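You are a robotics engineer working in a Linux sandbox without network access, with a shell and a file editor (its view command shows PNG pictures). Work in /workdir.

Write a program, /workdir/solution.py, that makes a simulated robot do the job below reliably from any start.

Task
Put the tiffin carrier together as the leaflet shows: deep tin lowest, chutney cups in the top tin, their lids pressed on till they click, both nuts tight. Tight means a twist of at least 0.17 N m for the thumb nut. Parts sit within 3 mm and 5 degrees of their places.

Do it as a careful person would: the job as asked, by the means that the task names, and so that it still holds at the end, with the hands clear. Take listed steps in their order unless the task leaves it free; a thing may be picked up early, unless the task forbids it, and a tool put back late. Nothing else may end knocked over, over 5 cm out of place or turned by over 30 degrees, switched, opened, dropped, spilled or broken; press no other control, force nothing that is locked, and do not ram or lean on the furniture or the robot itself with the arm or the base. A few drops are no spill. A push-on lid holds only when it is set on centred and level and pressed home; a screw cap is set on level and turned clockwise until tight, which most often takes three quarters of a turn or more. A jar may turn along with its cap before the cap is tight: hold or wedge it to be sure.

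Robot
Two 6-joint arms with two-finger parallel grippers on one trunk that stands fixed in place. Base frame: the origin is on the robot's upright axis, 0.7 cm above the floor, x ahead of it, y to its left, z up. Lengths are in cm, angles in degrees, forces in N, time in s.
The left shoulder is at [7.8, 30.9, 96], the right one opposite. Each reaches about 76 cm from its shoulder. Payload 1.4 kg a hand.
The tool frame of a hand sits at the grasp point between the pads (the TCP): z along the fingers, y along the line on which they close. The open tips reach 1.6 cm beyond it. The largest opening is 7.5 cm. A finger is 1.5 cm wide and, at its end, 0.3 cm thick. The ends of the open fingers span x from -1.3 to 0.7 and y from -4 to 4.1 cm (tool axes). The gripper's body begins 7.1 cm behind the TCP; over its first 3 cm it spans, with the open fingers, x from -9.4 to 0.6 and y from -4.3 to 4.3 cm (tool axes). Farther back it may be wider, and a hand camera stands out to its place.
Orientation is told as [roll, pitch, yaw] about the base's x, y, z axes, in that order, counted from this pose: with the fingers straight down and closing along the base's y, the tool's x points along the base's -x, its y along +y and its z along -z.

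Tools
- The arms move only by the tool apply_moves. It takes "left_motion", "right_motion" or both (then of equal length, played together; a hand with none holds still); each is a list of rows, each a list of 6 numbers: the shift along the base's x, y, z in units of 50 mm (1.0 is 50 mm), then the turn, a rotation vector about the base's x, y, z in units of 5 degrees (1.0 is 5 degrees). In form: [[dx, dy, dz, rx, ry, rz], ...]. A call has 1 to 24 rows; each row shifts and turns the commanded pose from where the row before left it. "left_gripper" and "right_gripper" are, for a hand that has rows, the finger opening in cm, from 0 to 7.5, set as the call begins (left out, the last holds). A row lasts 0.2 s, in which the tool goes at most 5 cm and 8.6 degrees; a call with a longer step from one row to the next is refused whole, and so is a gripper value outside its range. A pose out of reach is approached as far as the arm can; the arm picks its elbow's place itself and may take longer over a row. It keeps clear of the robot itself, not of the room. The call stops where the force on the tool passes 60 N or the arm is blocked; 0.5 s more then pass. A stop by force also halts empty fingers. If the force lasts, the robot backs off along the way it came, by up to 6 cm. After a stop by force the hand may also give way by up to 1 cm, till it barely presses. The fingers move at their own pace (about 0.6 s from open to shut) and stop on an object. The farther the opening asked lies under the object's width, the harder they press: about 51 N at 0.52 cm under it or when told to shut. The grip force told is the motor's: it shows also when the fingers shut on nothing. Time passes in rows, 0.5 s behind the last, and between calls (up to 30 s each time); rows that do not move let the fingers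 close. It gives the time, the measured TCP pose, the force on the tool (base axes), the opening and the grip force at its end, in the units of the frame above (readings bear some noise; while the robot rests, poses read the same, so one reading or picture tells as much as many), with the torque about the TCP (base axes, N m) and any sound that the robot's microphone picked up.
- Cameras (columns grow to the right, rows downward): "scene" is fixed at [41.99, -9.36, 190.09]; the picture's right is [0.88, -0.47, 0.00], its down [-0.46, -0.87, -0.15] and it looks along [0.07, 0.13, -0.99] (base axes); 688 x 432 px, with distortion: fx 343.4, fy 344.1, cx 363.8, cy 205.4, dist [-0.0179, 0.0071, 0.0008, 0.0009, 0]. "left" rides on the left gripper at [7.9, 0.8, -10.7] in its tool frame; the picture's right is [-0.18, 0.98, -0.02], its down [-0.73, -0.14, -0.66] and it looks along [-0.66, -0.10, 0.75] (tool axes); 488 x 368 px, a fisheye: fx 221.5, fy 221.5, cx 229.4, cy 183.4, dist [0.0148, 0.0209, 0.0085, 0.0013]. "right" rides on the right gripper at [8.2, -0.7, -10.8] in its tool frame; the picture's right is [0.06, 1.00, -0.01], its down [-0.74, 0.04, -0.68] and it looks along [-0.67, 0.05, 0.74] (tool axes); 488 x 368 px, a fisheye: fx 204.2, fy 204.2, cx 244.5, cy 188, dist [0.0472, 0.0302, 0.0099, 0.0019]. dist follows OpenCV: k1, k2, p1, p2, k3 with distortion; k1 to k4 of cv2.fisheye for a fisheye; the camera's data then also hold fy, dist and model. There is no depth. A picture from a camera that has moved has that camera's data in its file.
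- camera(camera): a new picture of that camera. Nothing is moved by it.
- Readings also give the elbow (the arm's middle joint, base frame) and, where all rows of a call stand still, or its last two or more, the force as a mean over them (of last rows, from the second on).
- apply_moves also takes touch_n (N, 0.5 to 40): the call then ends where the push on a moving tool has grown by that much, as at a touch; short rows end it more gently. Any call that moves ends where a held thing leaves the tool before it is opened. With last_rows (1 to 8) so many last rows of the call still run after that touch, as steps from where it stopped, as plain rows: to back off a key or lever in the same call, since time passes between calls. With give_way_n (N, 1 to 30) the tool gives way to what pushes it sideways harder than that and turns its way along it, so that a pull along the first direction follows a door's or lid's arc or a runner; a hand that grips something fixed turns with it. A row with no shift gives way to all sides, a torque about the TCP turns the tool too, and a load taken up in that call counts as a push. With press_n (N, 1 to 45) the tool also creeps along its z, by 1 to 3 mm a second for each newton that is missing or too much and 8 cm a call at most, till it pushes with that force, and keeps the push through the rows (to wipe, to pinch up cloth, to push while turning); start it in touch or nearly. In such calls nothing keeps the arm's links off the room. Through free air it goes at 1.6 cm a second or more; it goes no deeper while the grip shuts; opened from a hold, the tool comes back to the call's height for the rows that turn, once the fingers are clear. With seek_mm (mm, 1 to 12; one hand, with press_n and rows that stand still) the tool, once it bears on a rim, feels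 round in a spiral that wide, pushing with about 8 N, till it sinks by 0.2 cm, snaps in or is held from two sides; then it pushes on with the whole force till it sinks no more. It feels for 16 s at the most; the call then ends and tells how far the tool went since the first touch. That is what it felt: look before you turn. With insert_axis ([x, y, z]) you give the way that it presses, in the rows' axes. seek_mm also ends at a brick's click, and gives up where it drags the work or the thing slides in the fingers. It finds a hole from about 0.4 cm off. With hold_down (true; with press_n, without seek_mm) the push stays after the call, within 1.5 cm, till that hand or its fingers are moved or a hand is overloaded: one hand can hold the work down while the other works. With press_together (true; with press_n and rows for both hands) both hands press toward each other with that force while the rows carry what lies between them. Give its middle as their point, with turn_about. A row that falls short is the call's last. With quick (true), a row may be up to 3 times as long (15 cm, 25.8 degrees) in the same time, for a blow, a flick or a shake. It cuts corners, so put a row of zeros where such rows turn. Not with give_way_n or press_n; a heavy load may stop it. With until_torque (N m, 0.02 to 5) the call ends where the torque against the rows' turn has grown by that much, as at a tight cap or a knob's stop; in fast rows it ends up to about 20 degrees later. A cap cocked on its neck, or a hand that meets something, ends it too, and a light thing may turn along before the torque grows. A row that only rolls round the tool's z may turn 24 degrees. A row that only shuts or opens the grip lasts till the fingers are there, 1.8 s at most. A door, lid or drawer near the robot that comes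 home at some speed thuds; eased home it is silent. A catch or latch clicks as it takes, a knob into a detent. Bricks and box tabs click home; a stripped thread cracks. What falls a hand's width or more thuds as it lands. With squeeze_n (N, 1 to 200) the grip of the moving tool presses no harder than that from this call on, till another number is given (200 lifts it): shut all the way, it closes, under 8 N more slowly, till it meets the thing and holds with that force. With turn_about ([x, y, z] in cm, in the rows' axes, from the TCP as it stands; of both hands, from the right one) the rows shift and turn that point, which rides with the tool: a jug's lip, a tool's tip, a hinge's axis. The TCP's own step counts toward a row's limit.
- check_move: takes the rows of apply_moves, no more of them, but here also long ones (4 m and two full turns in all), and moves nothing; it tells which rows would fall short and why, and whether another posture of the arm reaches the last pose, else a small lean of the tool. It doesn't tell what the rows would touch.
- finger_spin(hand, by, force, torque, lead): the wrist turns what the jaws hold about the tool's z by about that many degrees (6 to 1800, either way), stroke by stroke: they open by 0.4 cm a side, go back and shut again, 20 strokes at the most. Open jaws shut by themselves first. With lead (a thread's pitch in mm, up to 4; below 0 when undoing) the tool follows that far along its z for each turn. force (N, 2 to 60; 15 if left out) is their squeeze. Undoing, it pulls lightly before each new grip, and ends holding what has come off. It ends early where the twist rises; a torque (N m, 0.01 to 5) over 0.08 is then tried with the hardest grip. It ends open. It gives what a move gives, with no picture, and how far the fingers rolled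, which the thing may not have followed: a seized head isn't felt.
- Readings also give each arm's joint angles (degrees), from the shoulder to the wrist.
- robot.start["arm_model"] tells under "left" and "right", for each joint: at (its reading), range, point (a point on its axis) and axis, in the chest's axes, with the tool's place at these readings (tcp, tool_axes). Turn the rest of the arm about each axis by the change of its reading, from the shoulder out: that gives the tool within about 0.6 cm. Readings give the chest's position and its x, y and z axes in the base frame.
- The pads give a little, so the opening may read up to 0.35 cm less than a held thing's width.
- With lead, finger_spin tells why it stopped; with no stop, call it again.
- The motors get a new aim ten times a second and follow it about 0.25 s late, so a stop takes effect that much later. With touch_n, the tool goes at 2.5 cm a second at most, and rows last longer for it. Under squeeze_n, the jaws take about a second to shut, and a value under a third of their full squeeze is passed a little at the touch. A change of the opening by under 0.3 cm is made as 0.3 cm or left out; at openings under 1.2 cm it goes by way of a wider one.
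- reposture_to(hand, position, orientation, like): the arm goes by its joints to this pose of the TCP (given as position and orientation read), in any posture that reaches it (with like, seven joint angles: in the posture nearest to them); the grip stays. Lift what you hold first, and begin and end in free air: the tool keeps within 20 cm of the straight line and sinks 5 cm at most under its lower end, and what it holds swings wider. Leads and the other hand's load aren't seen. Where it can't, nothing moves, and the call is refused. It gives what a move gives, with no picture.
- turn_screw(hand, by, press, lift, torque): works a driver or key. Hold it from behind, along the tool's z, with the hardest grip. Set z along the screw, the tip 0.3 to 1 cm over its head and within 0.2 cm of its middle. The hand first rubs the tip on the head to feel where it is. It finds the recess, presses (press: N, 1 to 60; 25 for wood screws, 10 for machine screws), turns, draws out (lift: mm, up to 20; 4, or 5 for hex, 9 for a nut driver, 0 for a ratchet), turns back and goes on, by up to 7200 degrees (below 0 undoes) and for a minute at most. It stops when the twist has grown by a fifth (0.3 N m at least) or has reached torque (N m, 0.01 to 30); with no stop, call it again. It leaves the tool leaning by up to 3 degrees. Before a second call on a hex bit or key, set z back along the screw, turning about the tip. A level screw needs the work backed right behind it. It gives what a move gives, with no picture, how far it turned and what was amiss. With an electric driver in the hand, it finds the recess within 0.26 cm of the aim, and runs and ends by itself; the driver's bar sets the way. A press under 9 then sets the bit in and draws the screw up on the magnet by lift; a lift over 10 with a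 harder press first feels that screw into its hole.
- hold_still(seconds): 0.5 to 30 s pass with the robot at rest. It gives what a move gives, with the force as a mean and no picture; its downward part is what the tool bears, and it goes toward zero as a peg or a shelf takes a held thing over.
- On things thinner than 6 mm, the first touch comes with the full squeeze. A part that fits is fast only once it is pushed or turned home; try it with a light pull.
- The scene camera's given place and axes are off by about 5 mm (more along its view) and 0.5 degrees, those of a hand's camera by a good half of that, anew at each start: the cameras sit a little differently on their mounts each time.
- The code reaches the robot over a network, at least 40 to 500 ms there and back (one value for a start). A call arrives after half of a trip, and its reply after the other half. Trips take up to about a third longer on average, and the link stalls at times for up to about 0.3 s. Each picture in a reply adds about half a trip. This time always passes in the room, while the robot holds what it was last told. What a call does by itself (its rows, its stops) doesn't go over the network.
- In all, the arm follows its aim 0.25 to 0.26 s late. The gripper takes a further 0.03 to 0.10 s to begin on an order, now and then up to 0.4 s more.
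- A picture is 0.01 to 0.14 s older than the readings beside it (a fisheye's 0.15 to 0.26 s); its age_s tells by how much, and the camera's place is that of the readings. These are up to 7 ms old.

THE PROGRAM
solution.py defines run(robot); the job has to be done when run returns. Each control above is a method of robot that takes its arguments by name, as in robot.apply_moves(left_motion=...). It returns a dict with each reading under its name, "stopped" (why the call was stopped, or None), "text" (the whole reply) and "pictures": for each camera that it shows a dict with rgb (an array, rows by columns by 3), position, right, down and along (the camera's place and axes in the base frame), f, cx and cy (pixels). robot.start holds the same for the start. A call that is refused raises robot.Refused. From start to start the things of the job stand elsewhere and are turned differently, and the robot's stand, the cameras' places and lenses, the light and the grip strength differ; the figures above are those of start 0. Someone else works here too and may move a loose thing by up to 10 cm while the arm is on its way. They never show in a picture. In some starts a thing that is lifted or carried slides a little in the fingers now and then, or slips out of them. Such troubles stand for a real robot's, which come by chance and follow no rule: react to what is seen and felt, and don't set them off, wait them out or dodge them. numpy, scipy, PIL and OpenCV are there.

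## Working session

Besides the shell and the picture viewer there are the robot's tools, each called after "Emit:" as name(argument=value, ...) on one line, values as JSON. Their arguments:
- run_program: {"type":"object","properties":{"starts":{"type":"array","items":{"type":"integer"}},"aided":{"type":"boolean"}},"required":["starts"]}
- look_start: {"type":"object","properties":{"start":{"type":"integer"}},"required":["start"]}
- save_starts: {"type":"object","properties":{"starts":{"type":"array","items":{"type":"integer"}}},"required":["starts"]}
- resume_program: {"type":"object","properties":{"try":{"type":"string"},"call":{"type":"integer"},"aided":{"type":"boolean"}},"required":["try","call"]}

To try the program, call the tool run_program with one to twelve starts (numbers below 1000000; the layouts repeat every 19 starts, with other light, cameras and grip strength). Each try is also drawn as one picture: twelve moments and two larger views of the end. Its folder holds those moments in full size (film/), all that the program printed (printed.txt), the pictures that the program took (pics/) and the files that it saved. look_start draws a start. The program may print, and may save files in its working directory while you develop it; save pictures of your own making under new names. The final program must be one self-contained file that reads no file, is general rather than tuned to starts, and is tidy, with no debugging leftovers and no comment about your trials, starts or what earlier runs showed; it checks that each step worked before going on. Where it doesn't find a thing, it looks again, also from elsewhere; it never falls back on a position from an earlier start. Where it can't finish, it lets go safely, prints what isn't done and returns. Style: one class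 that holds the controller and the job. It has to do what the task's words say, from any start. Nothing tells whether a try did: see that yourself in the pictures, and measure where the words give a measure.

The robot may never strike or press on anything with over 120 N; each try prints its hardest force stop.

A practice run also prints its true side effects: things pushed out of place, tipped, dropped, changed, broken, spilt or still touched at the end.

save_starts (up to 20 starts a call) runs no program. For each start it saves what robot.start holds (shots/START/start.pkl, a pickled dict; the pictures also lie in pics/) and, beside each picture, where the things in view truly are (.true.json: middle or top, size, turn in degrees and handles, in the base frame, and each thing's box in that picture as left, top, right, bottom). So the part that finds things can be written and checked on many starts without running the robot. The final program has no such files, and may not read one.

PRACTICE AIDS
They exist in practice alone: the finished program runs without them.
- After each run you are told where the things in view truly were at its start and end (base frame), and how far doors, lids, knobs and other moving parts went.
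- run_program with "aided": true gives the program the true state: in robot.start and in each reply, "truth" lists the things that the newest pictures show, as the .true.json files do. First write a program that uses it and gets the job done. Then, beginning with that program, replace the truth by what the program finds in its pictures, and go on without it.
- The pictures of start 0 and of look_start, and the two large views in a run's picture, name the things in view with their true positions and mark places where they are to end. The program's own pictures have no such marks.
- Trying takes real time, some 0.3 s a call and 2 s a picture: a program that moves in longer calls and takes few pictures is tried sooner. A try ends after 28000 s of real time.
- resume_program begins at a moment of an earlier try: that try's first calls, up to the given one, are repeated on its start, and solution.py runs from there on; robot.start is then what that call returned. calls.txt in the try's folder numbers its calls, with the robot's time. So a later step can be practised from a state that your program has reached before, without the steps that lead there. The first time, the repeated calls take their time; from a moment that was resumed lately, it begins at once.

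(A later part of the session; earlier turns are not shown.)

```bash
cd /workdir; cat src/c_vision.py src/d_estimate.py
```

```text
# ---------------------------------------------------------------- pictures

def open_view(picture):
    """A picture with its lens, and the maps that the outline fits work on."""
    rgb = np.asarray(picture['rgb'])
    view = Record(rgb=rgb, fisheye=picture.get('model') == 'fisheye', dist=picture['dist'],
                  focal=np.array([picture['f'], picture['fy']]), centre=np.array([picture['cx'], picture['cy']]),
                  smooth=cv2.GaussianBlur(rgb.astype(np.float32), (0, 0), 0.7))
    axes = np.array([picture['right'], picture['down'], picture['along']]).T
    view.given = pose(picture['position'], Rotation.from_matrix(axes).as_matrix())
    unlit = cv2.morphologyEx((rgb.max(2) < 6).astype(np.uint8), cv2.MORPH_OPEN, np.ones((5, 5)))
    glare = cv2.erode((rgb.min(2) > 240).astype(np.uint8), np.ones((7, 7)))
    view.lit = cv2.dilate(unlit, np.ones((7, 7))) + glare == 0
    view.lit[:3] = view.lit[-3:] = view.lit[:, :3] = view.lit[:, -3:] = False
    across, down = (cv2.Sobel(view.smooth, cv2.CV_32F, *order) / 8 for order in ((1, 0), (0, 1)))
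    slopes = np.stack([norm(across * math.cos(a) + down * math.sin(a)) for a in np.arange(8) * math.pi / 8])
    slopes = slopes / (slopes.max(0) + 6)
    view.slopes = np.stack([cv2.GaussianBlur(layer, (0, 0), 1.0) for layer in slopes ** 3 - np.mean(slopes ** 3, 0)])
    return view


def project(view, points):
    """Pixels of points given in the camera's axes."""
    k = view.dist
    if view.fisheye:
        radius = np.hypot(points[..., 0], points[..., 1]) + 1e-9
        angle = np.arctan2(radius, points[..., 2]).clip(0, 1.6)
        square = angle ** 2
        scale = angle * (1 + square * (k[0] + square * (k[1] + square * (k[2] + square * k[3])))) / radius
        return points[..., :2] * scale[..., None] * view.focal + view.centre
    x, y = (np.clip(points[..., axis] / np.maximum(points[..., 2], 1e-3), -3, 3) for axis in (0, 1))
    square = x * x + y * y
    scale = 1 + square * (k[0] + square * (k[1] + square * k[4]))
    return np.stack([x * scale + 2 * k[2] * x * y + k[3] * (square + 2 * x * x),
                     y * scale + 2 * k[3] * x * y + k[2] * (square + 2 * y * y)], -1) * view.focal + view.centre


def lookup(layer, pixels):
    index = np.rint(pixels).astype(int)
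    return layer[index[..., 1].clip(0, layer.shape[0] - 1), index[..., 0].clip(0, layer.shape[1] - 1)]


def sample(image, pixels):
    pixels = pixels.astype(np.float32)
    return cv2.remap(image, pixels[..., 0], pixels[..., 1], cv2.INTER_LINEAR, borderMode=cv2.BORDER_REPLICATE)


def cover(view, mask, points):
    """Marks the hull of these points, given in the camera's axes."""
    points = points[points[:, 2] > -0.1 * norm(points)]
    if len(points) > 2:
        cv2.fillConvexPoly(mask, cv2.convexHull(np.rint(project(view, points)).astype(np.int32)), 1)


def bundle(edges):
    """Edges as arrays over all their points. The ends are the points out at the rods, which tell a part's yaw."""
    points, tangents, signs, trust = zip(*edges)
    curves = np.repeat(np.arange(len(edges)), [len(curve) for curve in points])
    points = np.vstack(points)
    return Record(points=points, tangents=np.vstack(tangents), curves=curves, signs=np.array(signs)[curves],
                  trust=np.array(trust)[curves], ends=norm(points[:, :2]) > 6.05)


def subset(edges, keep):
    return Record(**{name: values[keep] for name, values in vars(edges).items()})


def trace(view, frame, scale, edges):
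    """Pixels and normals of an outline, and how the pixels move with the part's twist and size."""
    points = carry(frame, scale * edges.points)
    pixels = project(view, points)
    by_shift = np.stack([project(view, points + 0.01 * axis) - pixels for axis in frame[:3, :3].T], -1) / 0.01
    lever = edges.points[:, None]
    motion = np.concatenate([by_shift, np.cross(scale * lever, by_shift), np.sum(by_shift * lever, -1)[..., None]], -1)
    return pixels, unit(np.einsum('nij,nj->ni', by_shift, edges.tangents))[:, ::-1] * [1, -1], motion


def nearest_edges(view, pixels, normals, signs, reach):
    """For each outline point, how far along its normal the picture has an edge, and how clear that is."""
    steps = np.arange(-reach - 1, reach + 1.01, 0.5)
    across = pixels[:, None] + steps[:, None] * normals[:, None]
    along = normals[:, None, ::-1] * [1, -1]
    before, middle, after = (sample(view.smooth, across + side * along) for side in (-1, 0, 1))
    profile = (before + middle + after) / 3
    rise = (profile[:, 3:-1] - profile[:, 1:-3]) / 1.7
    slope = norm(rise) * np.where(rise.sum(-1) * signs[:, None] >= 0, 1, 0.35)
    peaks = np.zeros_like(slope)
    peaks[:, 1:-1] = slope[:, 1:-1] * (slope[:, 1:-1] >= slope[:, :-2]) * (slope[:, 1:-1] > slope[:, 2:])
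    peaks *= peaks > 0.55 * norm(after - before)[:, 2:-2]
    steps = steps[2:-2]
    best = np.argmax(np.sqrt(peaks) * np.exp(-(steps / reach) ** 2), 1).clip(1, len(steps) - 2)
    rows = np.arange(len(best))
    left, top, right = (slope[rows, best + side] for side in (-1, 0, 1))
    offset = steps[best] + 0.5 * np.clip(0.5 * (left - right) / np.minimum(left - 2 * top + right, -1e-6), -1, 1)
    return offset, np.clip((peaks[rows, best] - 3) / 9, 0, 1) * lookup(view.clear, pixels)


def search(view, pixels, normals, motion, weights, prior):
    """The change of pose and size, among those the prior allows, that puts an outline on the most edges."""
    values, vectors = np.linalg.eigh(prior)
    root = vectors * np.sqrt(values.clip(0))
    some = np.searchsorted(np.cumsum(weights), np.linspace(0.004, 0.996, min(len(pixels), 120)) * weights.sum())
    pixels, motion = pixels[some], motion[some] @ root
    layers = np.rint(np.arctan2(normals[some, 1], normals[some, 0]) / (math.pi / 8)).astype(int) % 8
    sizes, axes = np.linalg.eigh(np.einsum('nij,nik->jk', motion, motion) / len(some))
    sizes = np.sqrt(sizes.clip(1e-9))
    if sizes.max() < 1.2:
        return np.zeros(len(prior))
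    random, guesses = np.random.default_rng(0), np.zeros((1, len(prior)))
    spread = 1.3 * (sizes > 0.5)
    for count, width in ((int(np.clip(40 * sizes[-1] * sizes[-2], 1000, 8000)), 2.0), (2000, 1.0), (1000, 0.5), (500, 0)):
        guesses = np.resize(guesses, (count, len(prior))) + spread * random.normal(size=(count, len(prior))) @ axes.T
        moved = np.rint(pixels + (guesses @ motion.reshape(-1, len(prior)).T).reshape(count, -1, 2)).astype(int)
        x, y = moved[..., 0].clip(0, view.lit.shape[1] - 1), moved[..., 1].clip(0, view.lit.shape[0] - 1)
        score = np.mean(view.slopes[layers, y, x] * view.clear[y, x], 1) - 0.002 * np.sum(guesses ** 2, 1)
        guesses = guesses[np.argsort(-score)[:count // 100]]
        spread = np.minimum(0.5, width / sizes) * (sizes > 0.5)
    return root @ guesses[0]


def fit(view, frame, scale, visible, prior):
    """Fits an outline to the picture. `visible` gives the edges to be seen at a pose; `prior` is the
    covariance of the part's twist against the camera and of its size. Returns the change found, the
    picture's information on it, and the share of the outline that the picture bears out."""
    edges = visible(frame)
    if len(edges.points) < 12:
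        return None
    change = search(view, *trace(view, frame, scale, edges), edges.trust * (1 + 2 * edges.ends), prior)
    edges = visible(frame @ nudge(change))
    if len(edges.points) < 12:
        return None
    member = np.eye(edges.curves.max() + 1)[edges.curves]
    # A whole edge may seem displaced by glare or by an error of the model.
    slack = 0.3 ** 2 + (0.025 * view.focal[0] / norm(frame[:3, 3])) ** 2
    used = np.ones(len(member))
    for reach in (3.5, 2.5, 2.0, 2.0):
        pixels, normals, motion = trace(view, frame @ nudge(change), scale + change[6], edges)
        offset, clarity = nearest_edges(view, pixels, normals, edges.signs, reach)
        slope = np.einsum('ni,nij->nj', normals, motion)
        target, miss = offset + slope @ change, offset
        for width in np.linspace(reach, reach / 3, 4):
            weight = used * clarity / (1 + (miss / width) ** 2) ** 2 / 0.6 ** 2
            weighted = slope.T * weight
            shared, total = weighted @ member, weight @ member + 1 / slack
            information = weighted @ slope - shared / total @ shared.T
            evidence = weighted @ target - shared / total @ (weight * target @ member)
            change = prior @ np.linalg.solve(np.eye(7) + information @ prior, evidence)
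            miss = target - slope @ change
            miss -= 0.5 * member @ (weight * miss @ member / total)
        agreement = clarity * np.exp(-0.5 * (miss / 0.8) ** 2)
        if reach == 2.0:
            used = (agreement @ member / (member.sum(0) + 1) > 0.22)[edges.curves]
            used &= ~edges.ends | (agreement @ edges.ends > 0.35 * edges.ends.sum())
    weights = edges.trust * (1 + edges.ends)
    return Record(change=change, information=information, evidence=evidence, weight=weights.sum(),
                  share=agreement @ weights / weights.sum(), pixels=pixels, agreement=agreement, edges=edges,
                  surprise=change @ np.linalg.solve(np.eye(7) + information @ prior, evidence))


def spreads(across, up, lean, yaw):
    """Standard deviations of a twist, from cm and degrees."""
    return np.array([across, across, up, lean * DEG, lean * DEG, yaw * DEG])


DRIFT = spreads(0.05, 0.05, 0.12, 0.1)
# How far a part may have moved since it was last seen, from little to much.
SLID = [spreads(0.03, 0, 0, 0.2), spreads(0.3, 0, 0, 2.5), spreads(1.2, 0, 0, 8)]
STIRRED = [spreads(0.03, 0.03, 0.3, 0.2), spreads(0.2, 0.2, 2, 2), spreads(0.6, 0.6, 7, 6)]

WORK_LEVEL = 74.0  # where the search for the table top begins
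BOARD = 0.8  # thickness of the boards on the table
CELL = 0.5
GRID = np.stack(np.meshgrid(np.arange(22, 90, CELL), np.arange(-66, 62, CELL), 0, indexing='ij'), -1)[:, :, 0]


class Trouble(Exception):
    """A step went wrong."""


class TiffinAssembler:
    """The robot's controller, its knowledge of the table, and the job."""

    def __init__(self, robot):
        self.robot = robot
        self.mean, self.covariance = np.zeros(0), np.zeros((0, 0))
        self.size = self.unknowns([0.03])
        self.scene_error = self.unknowns(spreads(0.5, 0.8, 0.5, 0.5))
        self.left, self.right = self.arms = [self.make_arm(name, robot.start) for name in ('left', 'right')]
        self.parts = []
        self.frame = None
        self.rested = True
        self.table = WORK_LEVEL
        self.wood = np.zeros(GRID.shape[:2])

    def make_arm(self, name, start):
        model, chest = start['arm_model'][name], np.array(start['chest position'])
        turning = [0, 1, 3, 4, 5, 6]
        arm = Record(name=name, kind='arm', turning=turning, load=None, opening=start[name + '_width'],
                     at=np.array(model['at'])[turning], limits=np.array(model['range'])[turning],
                     points=np.array(model['point'])[turning] + chest, axes=unit(np.array(model['axis'])[turning]),
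                     tool_at=pose(model['tcp'] + chest, Rotation.from_matrix(np.transpose(model['tool_axes'])).as_matrix()),
                     joint_error=self.unknowns(ERROR_SPREADS), foot_error=self.unknowns(spreads(0.9, 0.4, 0.5, 0.5)),
                     tool_error=self.unknowns(spreads(0.1, 0.1, 0.25, 0.25)), drift=self.unknowns(DRIFT),
                     mount_error=self.unknowns(spreads(0.2, 0.25, 0.3, 0.3)))
        measure_links(arm)
        arm.angles = arm.at
        self.read_arm(arm, start)
        arm.aim = arm.reading
        arm.mount = inverse(arm.reading) @ open_view(start['pictures'][name]).given
        arm.surfaces = {}
        return arm

    def other(self, arm):
        return self.right if arm is self.left else self.left

    # ------------------------------------------------------------ the estimate

    def unknowns(self, deviations):
        known = len(self.mean)
        ids = known + np.arange(len(deviations))
        self.mean = np.pad(self.mean, (0, len(ids)))
        self.covariance = np.pad(self.covariance, (0, len(ids)))
        self.covariance[ids, ids] = np.square(deviations)
        return ids

    @property
    def scale(self):
        return 1 + self.mean[self.size[0]]

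    def true_tool(self, arm, angles, reading):
        """Where the tool truly is at these readings, and how its twist depends on the unknowns."""
        nominal, points, axes = forward(arm, angles)
        terms = error_terms(angles, nominal, points, axes)
        bent = forward(arm, angles + terms @ self.mean[arm.joint_error])[0]
        foot = pose(arm.shoulder)
        tool = (foot @ nudge(self.mean[arm.foot_error]) @ inverse(foot) @ bent @ inverse(nominal) @ reading
                @ nudge(self.mean[arm.tool_error] + self.mean[arm.drift]))
        slope = np.zeros((6, len(self.mean)))
        slope[:, arm.joint_error] = np.vstack([np.cross(points, axes).T, axes.T]) @ terms * DEG
        slope[:, arm.foot_error] = adjoint(foot)
        slope[:, arm.tool_error] = slope[:, arm.drift] = adjoint(tool)
        return tool, slope

    def locate(self, thing):
        """The pose of an arm's tool or of a part, and how its twist depends on the unknowns."""
        if thing is None:
            return np.eye(4), np.zeros((6, len(self.mean)))
        if thing.kind == 'arm':
            return self.true_tool(thing, thing.angles, thing.reading)
        frame, slope = self.locate(thing.parent)
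        frame = frame @ thing.local
        slope[:, thing.ids] = adjoint(frame)
        return frame, slope

    def where(self, thing):
        if thing is None or thing.kind == 'arm':
            return self.locate(thing)[0]
        return self.where(thing.parent) @ thing.local

    def locate_camera(self, view):
        if view.arm is None:
            frame, slope, ids = view.given, np.zeros((6, len(self.mean))), self.scene_error
        else:
            frame, slope = self.true_tool(view.arm, view.angles, view.reading)
            frame, ids = frame @ view.arm.mount, view.arm.mount_error
        frame = frame @ nudge(self.mean[ids])
        slope[:, ids] = adjoint(frame)
        return frame, slope

    def doubt(self, part, against=None):
        """The covariance of a part's twist, in its own axes, against another thing."""
        frame, slope = self.locate(part)
        slope = adjoint(inverse(frame)) @ (slope - self.locate(against)[1])
        return slope @ self.covariance @ slope.T

    def add_part(self, kind, frame, deviations):
        part = Record(key=len(self.mean), kind=kind, parent=None, local=frame, ids=self.unknowns(deviations))
        self.parts.append(part)
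        return part

    def put(self, part, parent, local, deviations):
        """Forgets what was known of a part's pose and starts from this one."""
        part.parent, part.local = parent, local
        self.covariance[part.ids] = 0
        self.covariance[:, part.ids] = 0
        self.loosen(part, deviations)

    def loosen(self, part, deviations):
        self.covariance[part.ids, part.ids] += np.square(deviations)

    def attach(self, part, parent):
        """From now on the part rides with this parent."""
        (frame, slope), (holder, holder_slope) = self.locate(part), self.locate(parent)
        change = np.eye(len(self.mean))
        change[part.ids] = adjoint(inverse(frame)) @ (slope - holder_slope)
        self.covariance = change @ self.covariance @ change.T
        part.parent, part.local = parent, inverse(holder) @ frame

    def snapshot(self):
        return self.mean.copy(), self.covariance.copy(), [part.local for part in self.parts]

    def restore(self, snapshot):
        self.mean, self.covariance = snapshot[0].copy(), snapshot[1].copy()
        for part, local in zip(self.parts, snapshot[2]):
            part.local = local

    def absorb(self, slope, noise, information, evidence):
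        """Takes in evidence on the quantities slope @ unknowns + noise."""
        link = self.covariance @ slope.T
        gain = link @ np.linalg.inv(np.eye(len(slope)) + information @ (slope @ link + noise))
        self.mean = self.mean + gain @ evidence
        covariance = self.covariance - gain @ information @ link.T
        self.covariance = (covariance + covariance.T) / 2
        for part in self.parts:
            part.local = part.local @ nudge(self.mean[part.ids])
            self.mean[part.ids] = 0

    def assume(self, part, against, wanted, deviations):
        """Takes in that a part has this pose against another thing, within the deviations."""
        (frame, slope), (holder, holder_slope) = self.locate(part), self.locate(against)
        off = inverse(frame) @ holder @ wanted
        information = np.diag(1 / np.square(deviations))
        self.absorb(adjoint(inverse(frame)) @ (slope - holder_slope), 0, information,
                    information @ np.r_[off[:3, 3], turn_vector(off[:3, :3])])

    # ------------------------------------------------------------ looking

    def take_picture(self, arm=None):
        """A picture from an arm's camera or from the scene camera, with the robot's own depth in it."""
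        if not self.rested:
            self.send(self.left, [], rest=1)
        name = arm.name if arm else 'scene'
        view = open_view(self.robot.camera(camera=name)['pictures'][name])
        view.arm = arm
        if arm:
            arm.reading = view.given @ inverse(arm.mount)
            view.angles, view.reading = arm.angles, arm.reading
        self.mask_robot(view)
        return view

    def mask_robot(self, view):
        to_camera = inverse(self.locate_camera(view)[0])
        view.depth = np.full(view.lit.shape, np.inf)
        for arm in self.arms:
            blocks = [carry(self.where(arm), block_surface(block, 2.0)) for block in hand_blocks(arm.width, arm.mount)]
            if arm is view.arm:
                blocks = blocks[:-2]
            else:
                joints = forward(arm, arm.angles)[1]
                corners = 4.2 * np.array(list(itertools.product((1, -1), repeat=3)))
                blocks += [np.vstack([joints[a] + corners, joints[b] + corners]) for a, b in ((1, 2), (2, 3), (3, 4))]
            for block in blocks:
                points, mask = carry(to_camera, block), np.zeros(view.lit.shape, np.uint8)
                cover(view, mask, points)
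                mask = cv2.dilate(mask, np.ones((5, 5))) > 0
                view.depth[mask] = np.minimum(view.depth[mask], norm(points).min())

    def fit_fingers(self, view):
        """Finds how the camera sits on the hand."""
        (tool, slope), (camera, camera_slope) = self.locate(view.arm), self.locate_camera(view)
        frame = inverse(camera) @ tool
        slope = np.vstack([adjoint(inverse(tool)) @ (slope - camera_slope), np.zeros(len(self.mean))])
        edges = bundle(finger_outline(view.arm.width, inverse(frame)[:3, 3]))
        noise = np.diag(np.r_[spreads(0.04, 0.04, 0.1, 0.1), 0] ** 2)
        view.clear = view.lit
        found = fit(view, frame, 1.0, lambda _: edges, slope @ self.covariance @ slope.T + noise)
        if found.share > 0.45:
            self.absorb(slope, noise, found.information, found.evidence)

    def visible_edges(self, view, camera, kind, frame, others):
        """The edges of a part at this pose in the camera's axes that nothing hides."""
        eye = inverse(frame)[:3, 3] / self.scale
        edges = bundle(outline(kind, eye, np.clip(3 * norm(eye) / view.focal[0], 0.15, 0.6)))
        edges = subset(edges, lookup(view.clear, project(view, carry(frame, self.scale * edges.points))))
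        keep = ~hidden(edges.points, eye, SOLIDS[kind])
        for other, place in others:
            to_other = inverse(place) @ camera
            if norm(to_other[:3, 3]) < norm(frame[:3, 3]) + 20:
                keep &= ~hidden(carry(to_other @ frame, self.scale * edges.points) / self.scale,
                                to_other[:3, 3] / self.scale, SOLIDS[other.kind])
        return subset(edges, keep)

    def match(self, view, part):
        """Fits a part's outline in a picture, without changing the estimate."""
        (frame, slope), (camera, camera_slope) = self.locate(part), self.locate_camera(view)
        slope = np.vstack([adjoint(inverse(frame)) @ (slope - camera_slope), np.eye(len(self.mean))[self.size]])
        frame = inverse(camera) @ frame
        distance = norm(frame[:3, 3])
        noise = np.diag(np.r_[spreads(0.001 * distance, 0.001 * distance, 0.1, 0.05), 0.003] ** 2)
        view.clear = view.lit & (view.depth > distance + 2)
        others = [(other, self.where(other)) for other in self.parts if other is not part]
        found = fit(view, frame, self.scale, lambda at: self.visible_edges(view, camera, part.kind, at, others),
                    slope @ self.covariance @ slope.T + noise)
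        if found:
            found.slope, found.noise = slope, noise
        return found

    def study(self, views, parts):
        """Improves the estimate by the parts' outlines. Tells what share of them the pictures bore out,
        and how much of them there was to be seen."""
        borne, weight = 0.0, 10.0
        for view in views:
            eye = self.locate_camera(view)[0][:3, 3]
            for part in sorted(parts, key=lambda part: norm(self.where(part)[:3, 3] - eye) / RADIUS[part.kind]):
                found = self.match(view, part)
                if found:
                    good = found.weight > 15 and found.share > 0.32 and found.surprise < 30
                    if good:
                        self.absorb(found.slope, found.noise, found.information, found.evidence)
                    borne += found.weight * found.share * (1.0 if good else 0.7)
                    weight += found.weight
        return borne / weight, weight - 10

    def follow(self, part, views, slacks):
        """Finds a part that may have moved, with all that rides on it. The least of the slacks that explains
        the pictures counts. Returns whether it was found, or None if it is out of sight."""
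        family = [each for each in self.parts if part in (each, each.parent)]
        before = best = self.snapshot()
        best_share = 0.0
        for slack in slacks:
            self.restore(before)
            self.loosen(part, slack)
            share, weight = self.study(views, family)
            if weight < 20 and slack is slacks[0]:
                return None
            if share > max(0.26, 1.1 * best_share + 3 / (weight + 1)):
                best, best_share = self.snapshot(), share
            if share > 0.72:
                break
        self.restore(best)
        return best_share > 0

    def look(self, arms, but=None):
        """Pictures from the arms' cameras, tied in by the parts that lie on the table."""
        views = [self.take_picture(arm) for arm in arms]
        self.study(views, [part for part in self.parts if part.parent is None and part not in (self.frame, but)])
        return views
```

```bash
cd /workdir; cat src/e_motion.py src/f_grasp.py src/g_survey.py
```

```text
    # ------------------------------------------------------------ moving

    def read_arm(self, arm, reply):
        angles = np.array(reply[arm.name + '_joint angles'])[arm.turning]
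        # What the arm's error model leaves out changes as the arm moves.
        kept = math.exp(-norm(angles - arm.angles) / 40)
        self.mean[arm.drift] *= kept
        self.covariance[arm.drift] *= kept
        self.covariance[:, arm.drift] *= kept
        self.covariance[arm.drift, arm.drift] += (1 - kept ** 2) * DRIFT ** 2
        rotation = Rotation.from_euler('xyz', reply[arm.name + '_orientation'], degrees=True).as_matrix()
        arm.angles, arm.reading = angles, pose(reply[arm.name + '_position'], rotation @ FINGERS_DOWN)
        arm.width, arm.grip = reply[arm.name + '_width'], reply[arm.name + '_grip_force']
        arm.force, arm.moment = np.array(reply[arm.name + '_ft_force']), np.array(reply[arm.name + '_moment'])

    def reading_for(self, arm, tool):
        """What the arm reads when its tool truly has this pose."""
        reading = tool
        for _ in range(2):
            reading = reading @ inverse(self.true_tool(arm, joint_angles(arm, reading)[0], reading)[0]) @ tool
        return reading

    def spare(self, arm, tool):
        """How many degrees the tightest joint has to spare at this true pose of the tool."""
        foot = pose(arm.shoulder)
        angles, stretch = joint_angles(arm, foot @ nudge(-self.mean[arm.foot_error]) @ inverse(foot) @ tool)
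        angles = angles - self.mean[arm.joint_error[:6]]
        return min(stretch, np.min(angles - arm.limits[:, 0]), np.min(arm.limits[:, 1] - angles))

    def send(self, arm, aims, pace=4.5, rest=0, **options):
        """Leads the commanded pose through the aims, by at most `pace` cm a row, and rests some rows."""
        rows = []
        for aim in aims:
            step = gap(arm.aim, aim)
            count = max(1, math.ceil(max(norm(step[:3]) / pace, norm(step[3:]) / DEG / min(8, 4 * pace))))
            rows += [list(np.r_[step[:3], step[3:] / DEG] / 5 / count)] * count
            arm.aim = aim
        self.rested = not aims and not options
        rows += [[0.0] * 6] * rest
        for first in range(0, len(rows), 24):
            reply = self.robot.apply_moves(**{arm.name + '_motion': rows[first:first + 24]}, **options)
            for each in self.arms:
                self.read_arm(each, reply)
            if reply['stopped'] or 'out of reach' in reply['text']:
                arm.aim = arm.reading
                if reply['stopped'] and 'until_torque' in options:
                    break
                raise Trouble(f'the {arm.name} arm was stopped: {reply["stopped"] or "out of reach"}')
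        return reply

    def set_fingers(self, arm, opening, squeeze=200):
        arm.opening = opening
        self.send(arm, [], rest=1, squeeze_n=squeeze, **{arm.name + '_gripper': opening})

    def surface(self, arm, width, spacing=0.5):
        key = round(width, 1), spacing
        if key not in arm.surfaces:
            blocks = hand_blocks(key[0], arm.mount)
            arm.surfaces[key] = np.vstack([block_surface(block, spacing * (1 if k < 6 else 1.8))
                                           for k, block in enumerate(blocks)])
        return arm.surfaces[key]

    def obstacles(self, ignore=()):
        return [obstacle(self.where(part), self.scale * SOLIDS[part.kind]) for part in self.parts if part not in ignore]

    def surroundings(self, arm):
        """All that a moving arm has to keep clear of: the parts, the table and the other arm."""
        other = self.other(arm)
        elbow, wrist = forward(other, other.angles)[1][2:4]
        along = unit(wrist - elbow)
        forearm = pose(elbow, turn(unit(np.cross(UP, along)) * math.acos(along[2])))
        return self.obstacles([arm.load]) + [
            obstacle(np.eye(4), np.array([(0, 0, 0, 200, self.table - 9, self.table + BOARD)])),
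            obstacle(self.where(other), hand_tubes(other.width, other.mount)),
            obstacle(forearm, np.array([(0, 0, 0, 5.0, -4, other.lower)]))]

    def ground(self, points):
        """The height of the table or of a board under each point."""
        cells = (points[..., :2] - GRID[0, 0, :2]) / CELL
        return self.table + BOARD * (lookup(self.wood, cells[..., ::-1]) > 0)

    def clearance(self, points, obstacles, enough=3.0):
        """How far the points keep from the obstacles, as far as that is less than enough."""
        low, high = points.min(0), points.max(0)
        for to_part, tubes, centre, radius in obstacles:
            if norm(centre - centre.clip(low, high)) < radius + enough:
                near = points[norm(points - centre) < radius + enough]
                if len(near):
                    enough = min(enough, distance_to(carry(to_part, near), tubes).min())
        return enough

    def body(self, arm, spacing=0.5):
        """Points on the hand and on what it holds, in the tool's axes."""
        points = self.surface(arm, max(arm.width, arm.opening), spacing)
        if arm.load:
            points = np.vstack([points, carry(arm.load.local, self.scale * skin(SOLIDS[arm.load.kind]))])
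        return points

    def within_reach(self, arm, tool):
        """The pose, drawn in toward the shoulder as far as the arm needs."""
        for _ in range(40):
            if self.spare(arm, tool) > 2.5:
                return tool
            tool = shifted(tool, 0.5 * unit((arm.foot - tool[:3, 3]) * [1, 1, 0]))
        return None

    def route(self, arm, target, height):
        """Poses that rise to a height, poses that swing over by the joints, and poses that sink to the target."""
        start = self.where(arm)
        rise, sink = ([end] + [self.within_reach(arm, shifted(end, (z - end[2, 3]) * UP))
                               for z in np.arange(height, end[2, 3] + 0.1, -1.5)[::-1]] for end in (start, target))
        if any(step is None for step in rise + sink):
            return None
        first, last = rise[-1], sink[-1]
        ends = [joint_angles(arm, end)[0] for end in (first, last)]
        swing = []
        count = 2 + int(max(norm(gap(first, last)[:3]) / 1.5, np.abs(ends[1] - ends[0]).max() / 3))
        for share in np.linspace(0, 1, count)[1:-1]:
            step = forward(arm, ends[0] + share * (ends[1] - ends[0]))[0]
            step[2, 3] = first[2, 3] + share * (last[2, 3] - first[2, 3])
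            swing.append(self.within_reach(arm, step))
        return None if any(step is None for step in swing) else (rise, [first] + swing + [last], sink[::-1])

    def travel(self, arm, target, margin=2.5):
        """Moves the hand and its load to the target on the lowest path that keeps clear of everything."""
        obstacles, points, start = self.surroundings(arm), self.body(arm, 0.8), self.where(arm)
        if norm(gap(start, target) * [1, 1, 1, 20, 20, 20]) < 1.5:
            return

        def clear(steps, needed):
            return all(self.clearance(carry(step, points), obstacles, needed) >= needed for step in steps)

        least = 0.6 * min(self.clearance(carry(end, points), obstacles) for end in (start, target))
        for height in np.arange(min(start[2, 3], target[2, 3]), self.table + 36, 1.5):
            legs = self.route(arm, target, height)
            if legs and clear(legs[1], margin) and clear(legs[0] + legs[2], least):
                path = [step for leg in legs if len(leg) > 1 for step in leg[2:-1:2] + 2 * leg[-1:]]
                path = path[:-1] or [target]
                self.send(arm, [self.reading_for(arm, step) for step in path])
                return
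        raise Trouble(f'the {arm.name} arm finds no free path')

    def glide(self, arm, target, pace=1.0, rest=0):
        """Moves straight to a pose nearby, keeping the command's present lead on the tool."""
        self.send(arm, [advanced(arm.aim, gap(self.where(arm), target))], pace, rest)

    def home_in(self, arm, target, within=0.12):
        """Corrects the command until the fingertips are at the target."""
        for _ in range(8):
            tool = self.where(arm)
            if norm(carry(tool, FINGERTIP) - carry(target, FINGERTIP)) < within:
                break
            self.send(arm, [advanced(arm.aim, 0.6 * gap(tool, target))], 1.0)

    def relax(self, arm):
        """Takes the strain off the arm."""
        self.send(arm, [arm.reading])

    def lower(self, arm, touch, depth, spots, within, guided=-0.2, way=UP):
        """Steps down to the pose where a touch may come and on by `depth`, or until the hand bears on something.
        It passes that pose only with the spots, given in the tool's axes, in line; below `guided` they
        are given some play. Returns the depth reached."""
        least_lag, waits = math.inf, 0
        for _ in range(90):
            tool = self.where(arm)
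            height, lag = tool[2, 3] - touch[2, 3], arm.reading[2, 3] - arm.aim[2, 3]
            least_lag = min(least_lag, lag)
            if height < 0.05 - depth or lag > least_lag + 1.25:
                break
            in_line = shifted(touch, height * way)
            miss = norm((carry(tool, spots) - carry(in_line, spots))[:, :2]).max()
            step = 0.45 * gap(tool, in_line) * (lag < least_lag + 0.85) * max(0.0, 1 - 0.12 * (height < guided) / miss)
            if step.any() and -0.1 < height and miss > within * (1 + waits / 8) + 0.1 * max(0, height - 0.5):
                waits += 1
            else:
                step[:3] -= way * np.clip(0.35 * height, 0.2, 0.9 if lag < least_lag + 0.7 else 0.3)
            self.send(arm, [advanced(arm.aim, step)])
        return -height

    def park(self, arm):
        self.travel(arm, hand_pose([22, -50 * arm.mirror, 100], -40 * arm.mirror, 0))

    def watch(self, arm, spots, avoid=()):
        """Brings a free hand's camera close to the spots, clear of the other hand at the poses to avoid."""
        other, middle = self.other(arm), np.mean(spots, 0)
        screens = [obstacle(tool, hand_tubes(3, other.mount)) for tool in avoid]
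        obstacles = self.surroundings(arm)
        self.set_fingers(arm, 7.5)
        points, own = self.body(arm, 1.2), hand_tubes(arm.width, arm.mount)[:-2]
        radial, options = bearing(middle - arm.foot), []
        for around, aside, tilt, dip, distance in itertools.product(
                (-45, -20, 0, 20, 45), (-35, 0, 35), (0, 15, 30, 45), (25, 40, 55), (16, 19, 22, 26, 30, 35)):
            tool = hand_pose([0, 0, 0], radial + around + aside, tilt)
            eye = middle + distance * (math.sin(dip * DEG) * UP - math.cos(dip * DEG) * heading(radial + around))
            tool = shifted(tool, eye - carry(tool, arm.mount[:3, 3]))
            sights = unit(carry(inverse(tool @ arm.mount), spots))
            if sights[:, 2].min() > 0.5 and sights[:, 1].min() > -0.6:
                options.append((distance + 0.05 * abs(around) + 0.03 * abs(aside) + 0.1 * abs(dip - 40), eye, tool))
        best = None
        for cost, eye, tool in sorted(options, key=lambda option: option[0]):
            if best and cost > best[0]:
                break
            hand = carry(tool, points)
            if self.spare(arm, tool) > 5 and self.clearance(hand, obstacles) >= 3 and self.clearance(hand, screens, 6) >= 6:
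                unseen = hidden(carry(inverse(tool), spots), arm.mount[:3, 3], own)
                for to_tool, tubes, _, _ in screens:
                    unseen |= hidden(carry(to_tool, spots), carry(to_tool, eye), tubes)
                cost += 25 * unseen.mean()
                if best is None or cost < best[0]:
                    best = cost, tool
        if best is None:
            raise Trouble(f'the {arm.name} hand finds no place to look from')
        self.travel(arm, best[1])

    # ------------------------------------------------------------ grasping

    def grasps(self, kind):
        """The ways to hold a part: the tool's pose in the part's axes, and the opening to come with."""
        scale, top = self.scale, self.scale * HEIGHT[kind]

        def grasp(tip, azimuth, tilt, opening, lean=0.0):
            return Record(tool=tip_pose(tip, azimuth, tilt, lean), opening=opening, cost=(tilt / 40) ** 2 + (lean / 30) ** 2)

        tilts = TILTS
        if kind in TINS:
            return [grasp(5.72 * scale * heading(around) + (top - 1.9) * UP - (0.6 - tilt / 90) * heading(around + side),
                          around + side, tilt, 2.0)
                    for around in range(0, 360, 10) if abs(wrapped(around, 180)) > 25
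                    for side in (90, -90) for tilt in tilts]
        if kind == 'cup':
            return [grasp(1.87 * scale * heading(azimuth + side) + (top - 1.1) * UP, azimuth, tilt, 1.7)
                    for azimuth in range(0, 360, 15) for side in (90, -90) for tilt in tilts]
        if kind == 'frame':
            return [grasp(scale * np.array([x, 0, 12.5]) + 0.4 * heading(azimuth), azimuth, tilt, 3.5)
                    for x in (SPAN, -SPAN) for azimuth in (-110, -90, -70, 70, 90, 110) for tilt in tilts[3:]]
        if kind == 'handle':
            # The bar is square: it is held by two faces or by two edges, and turns in the fingers otherwise.
            return [grasp((HANDLE.bar_level * scale - math.cos(lean * DEG)) * UP + math.sin(lean * DEG) * heading(azimuth + 90),
                          azimuth, tilt, 4.0, lean)
                    for azimuth in (0, 180) for tilt in (-15,) + tilts[:-1] for lean in (-41, 0, 41)]
        depth, opening = {'tiffin lid': (1.3, 4.0), 'cup lid': (0.58, 5.4), 'nut': (0.9, 4.0)}[kind]
        return [grasp((top - depth) * UP, azimuth, tilt, opening) for azimuth in range(0, 360, 15) for tilt in tilts]

    def ease(self, arm, tool, opening, obstacles, rise, caution=1.0):
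        """What it costs to bring the hand to a pose from `rise` above it; infinite if it cannot be done."""
        spare = min(self.spare(arm, tool), self.spare(arm, shifted(tool, rise * UP)))
        if spare < 4 * caution:
            return math.inf
        points = carry(tool, self.surface(arm, opening))
        room = self.clearance(points, obstacles, 1.5)
        low = points[points[:, 2] < self.table + BOARD]
        scrape = np.max(self.ground(low) - low[:, 2], initial=0)
        return math.inf if room < 0.25 * caution else 4 / spare + 0.8 / room + 5 * max(0.0, scrape - 0.2)

    def choose_grasp(self, part, place, goals, rise):
        """The best arm, grasp and goal to take a part from a place straight to one of the goals, or None."""
        obstacles, best = self.obstacles([part]), None
        for arm in self.arms:
            known = {}

            def ease(tool, opening, rise):
                key = (rise, *np.round(tool[:3].ravel(), 2))
                if key not in known:
                    known[key] = self.ease(arm, tool, opening, obstacles, rise)
                return known[key]

            for grasp in sorted(self.grasps(part.kind), key=lambda grasp: grasp.cost):
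                if best and grasp.cost + 1.1 > best.cost:
                    break
                cost = grasp.cost + ease(place @ grasp.tool, grasp.opening, 5)
                for goal in goals if cost < math.inf else ():
                    total = cost + ease(goal @ grasp.tool, self.scale * GRIPS[part.kind][0] + RELEASE, rise)
                    if total < (best.cost if best else math.inf):
                        best = Record(arm=arm, grasp=grasp, goal=goal, cost=total)
        return best

    # ------------------------------------------------------------ surveying

    def survey_views(self):
        """Pictures of the whole table, from above and from several places of each hand."""
        for arm in self.arms:
            self.set_fingers(arm, 7.5)
            self.park(arm)
        views = [self.take_picture()]
        for arm in self.arms:
            side = -arm.mirror
            for x, y, azimuth, tilt in ((36, 38, 10, 5), (54, 28, 0, 20), (50, 6, -25, 20), (38, 12, -15, 5)):
                self.travel(arm, hand_pose([x, side * y, self.table + 24], side * azimuth, tilt))
                views.append(self.take_picture(arm))
                self.fit_fingers(views[-1])
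            self.park(arm)
        return views

    def map_ground(self, views):
        """Tells the boards from the bare table by their colour: wood is redder, the table greener."""
        self.table = self.where(self.frame)[2, 3]
        votes, weights = np.zeros((2, *GRID.shape[:2]))
        for view in views:
            to_camera, covered = inverse(self.locate_camera(view)[0]), np.zeros(view.lit.shape, np.uint8)
            for part in self.parts:
                for piece in SOLIDS[part.kind]:
                    cover(view, covered, carry(to_camera @ self.where(part), 1.05 * self.scale * skin([piece])))
            points = carry(to_camera, GRID + (self.table + BOARD / 2) * UP)
            pixels = project(view, points)
            red, green, _ = np.moveaxis(sample(view.smooth, pixels), -1, 0)
            weight = lookup(view.lit & np.isinf(view.depth) & (covered == 0), pixels) * (points[..., 2] > 0)
            weight = weight * (view.focal[0] / norm(points)) ** 3
            votes += weight * np.clip(25 * (red - green) / (red + green + 20), -1, 1)
            weights += weight
        self.wood = votes / (weights + 1)
```

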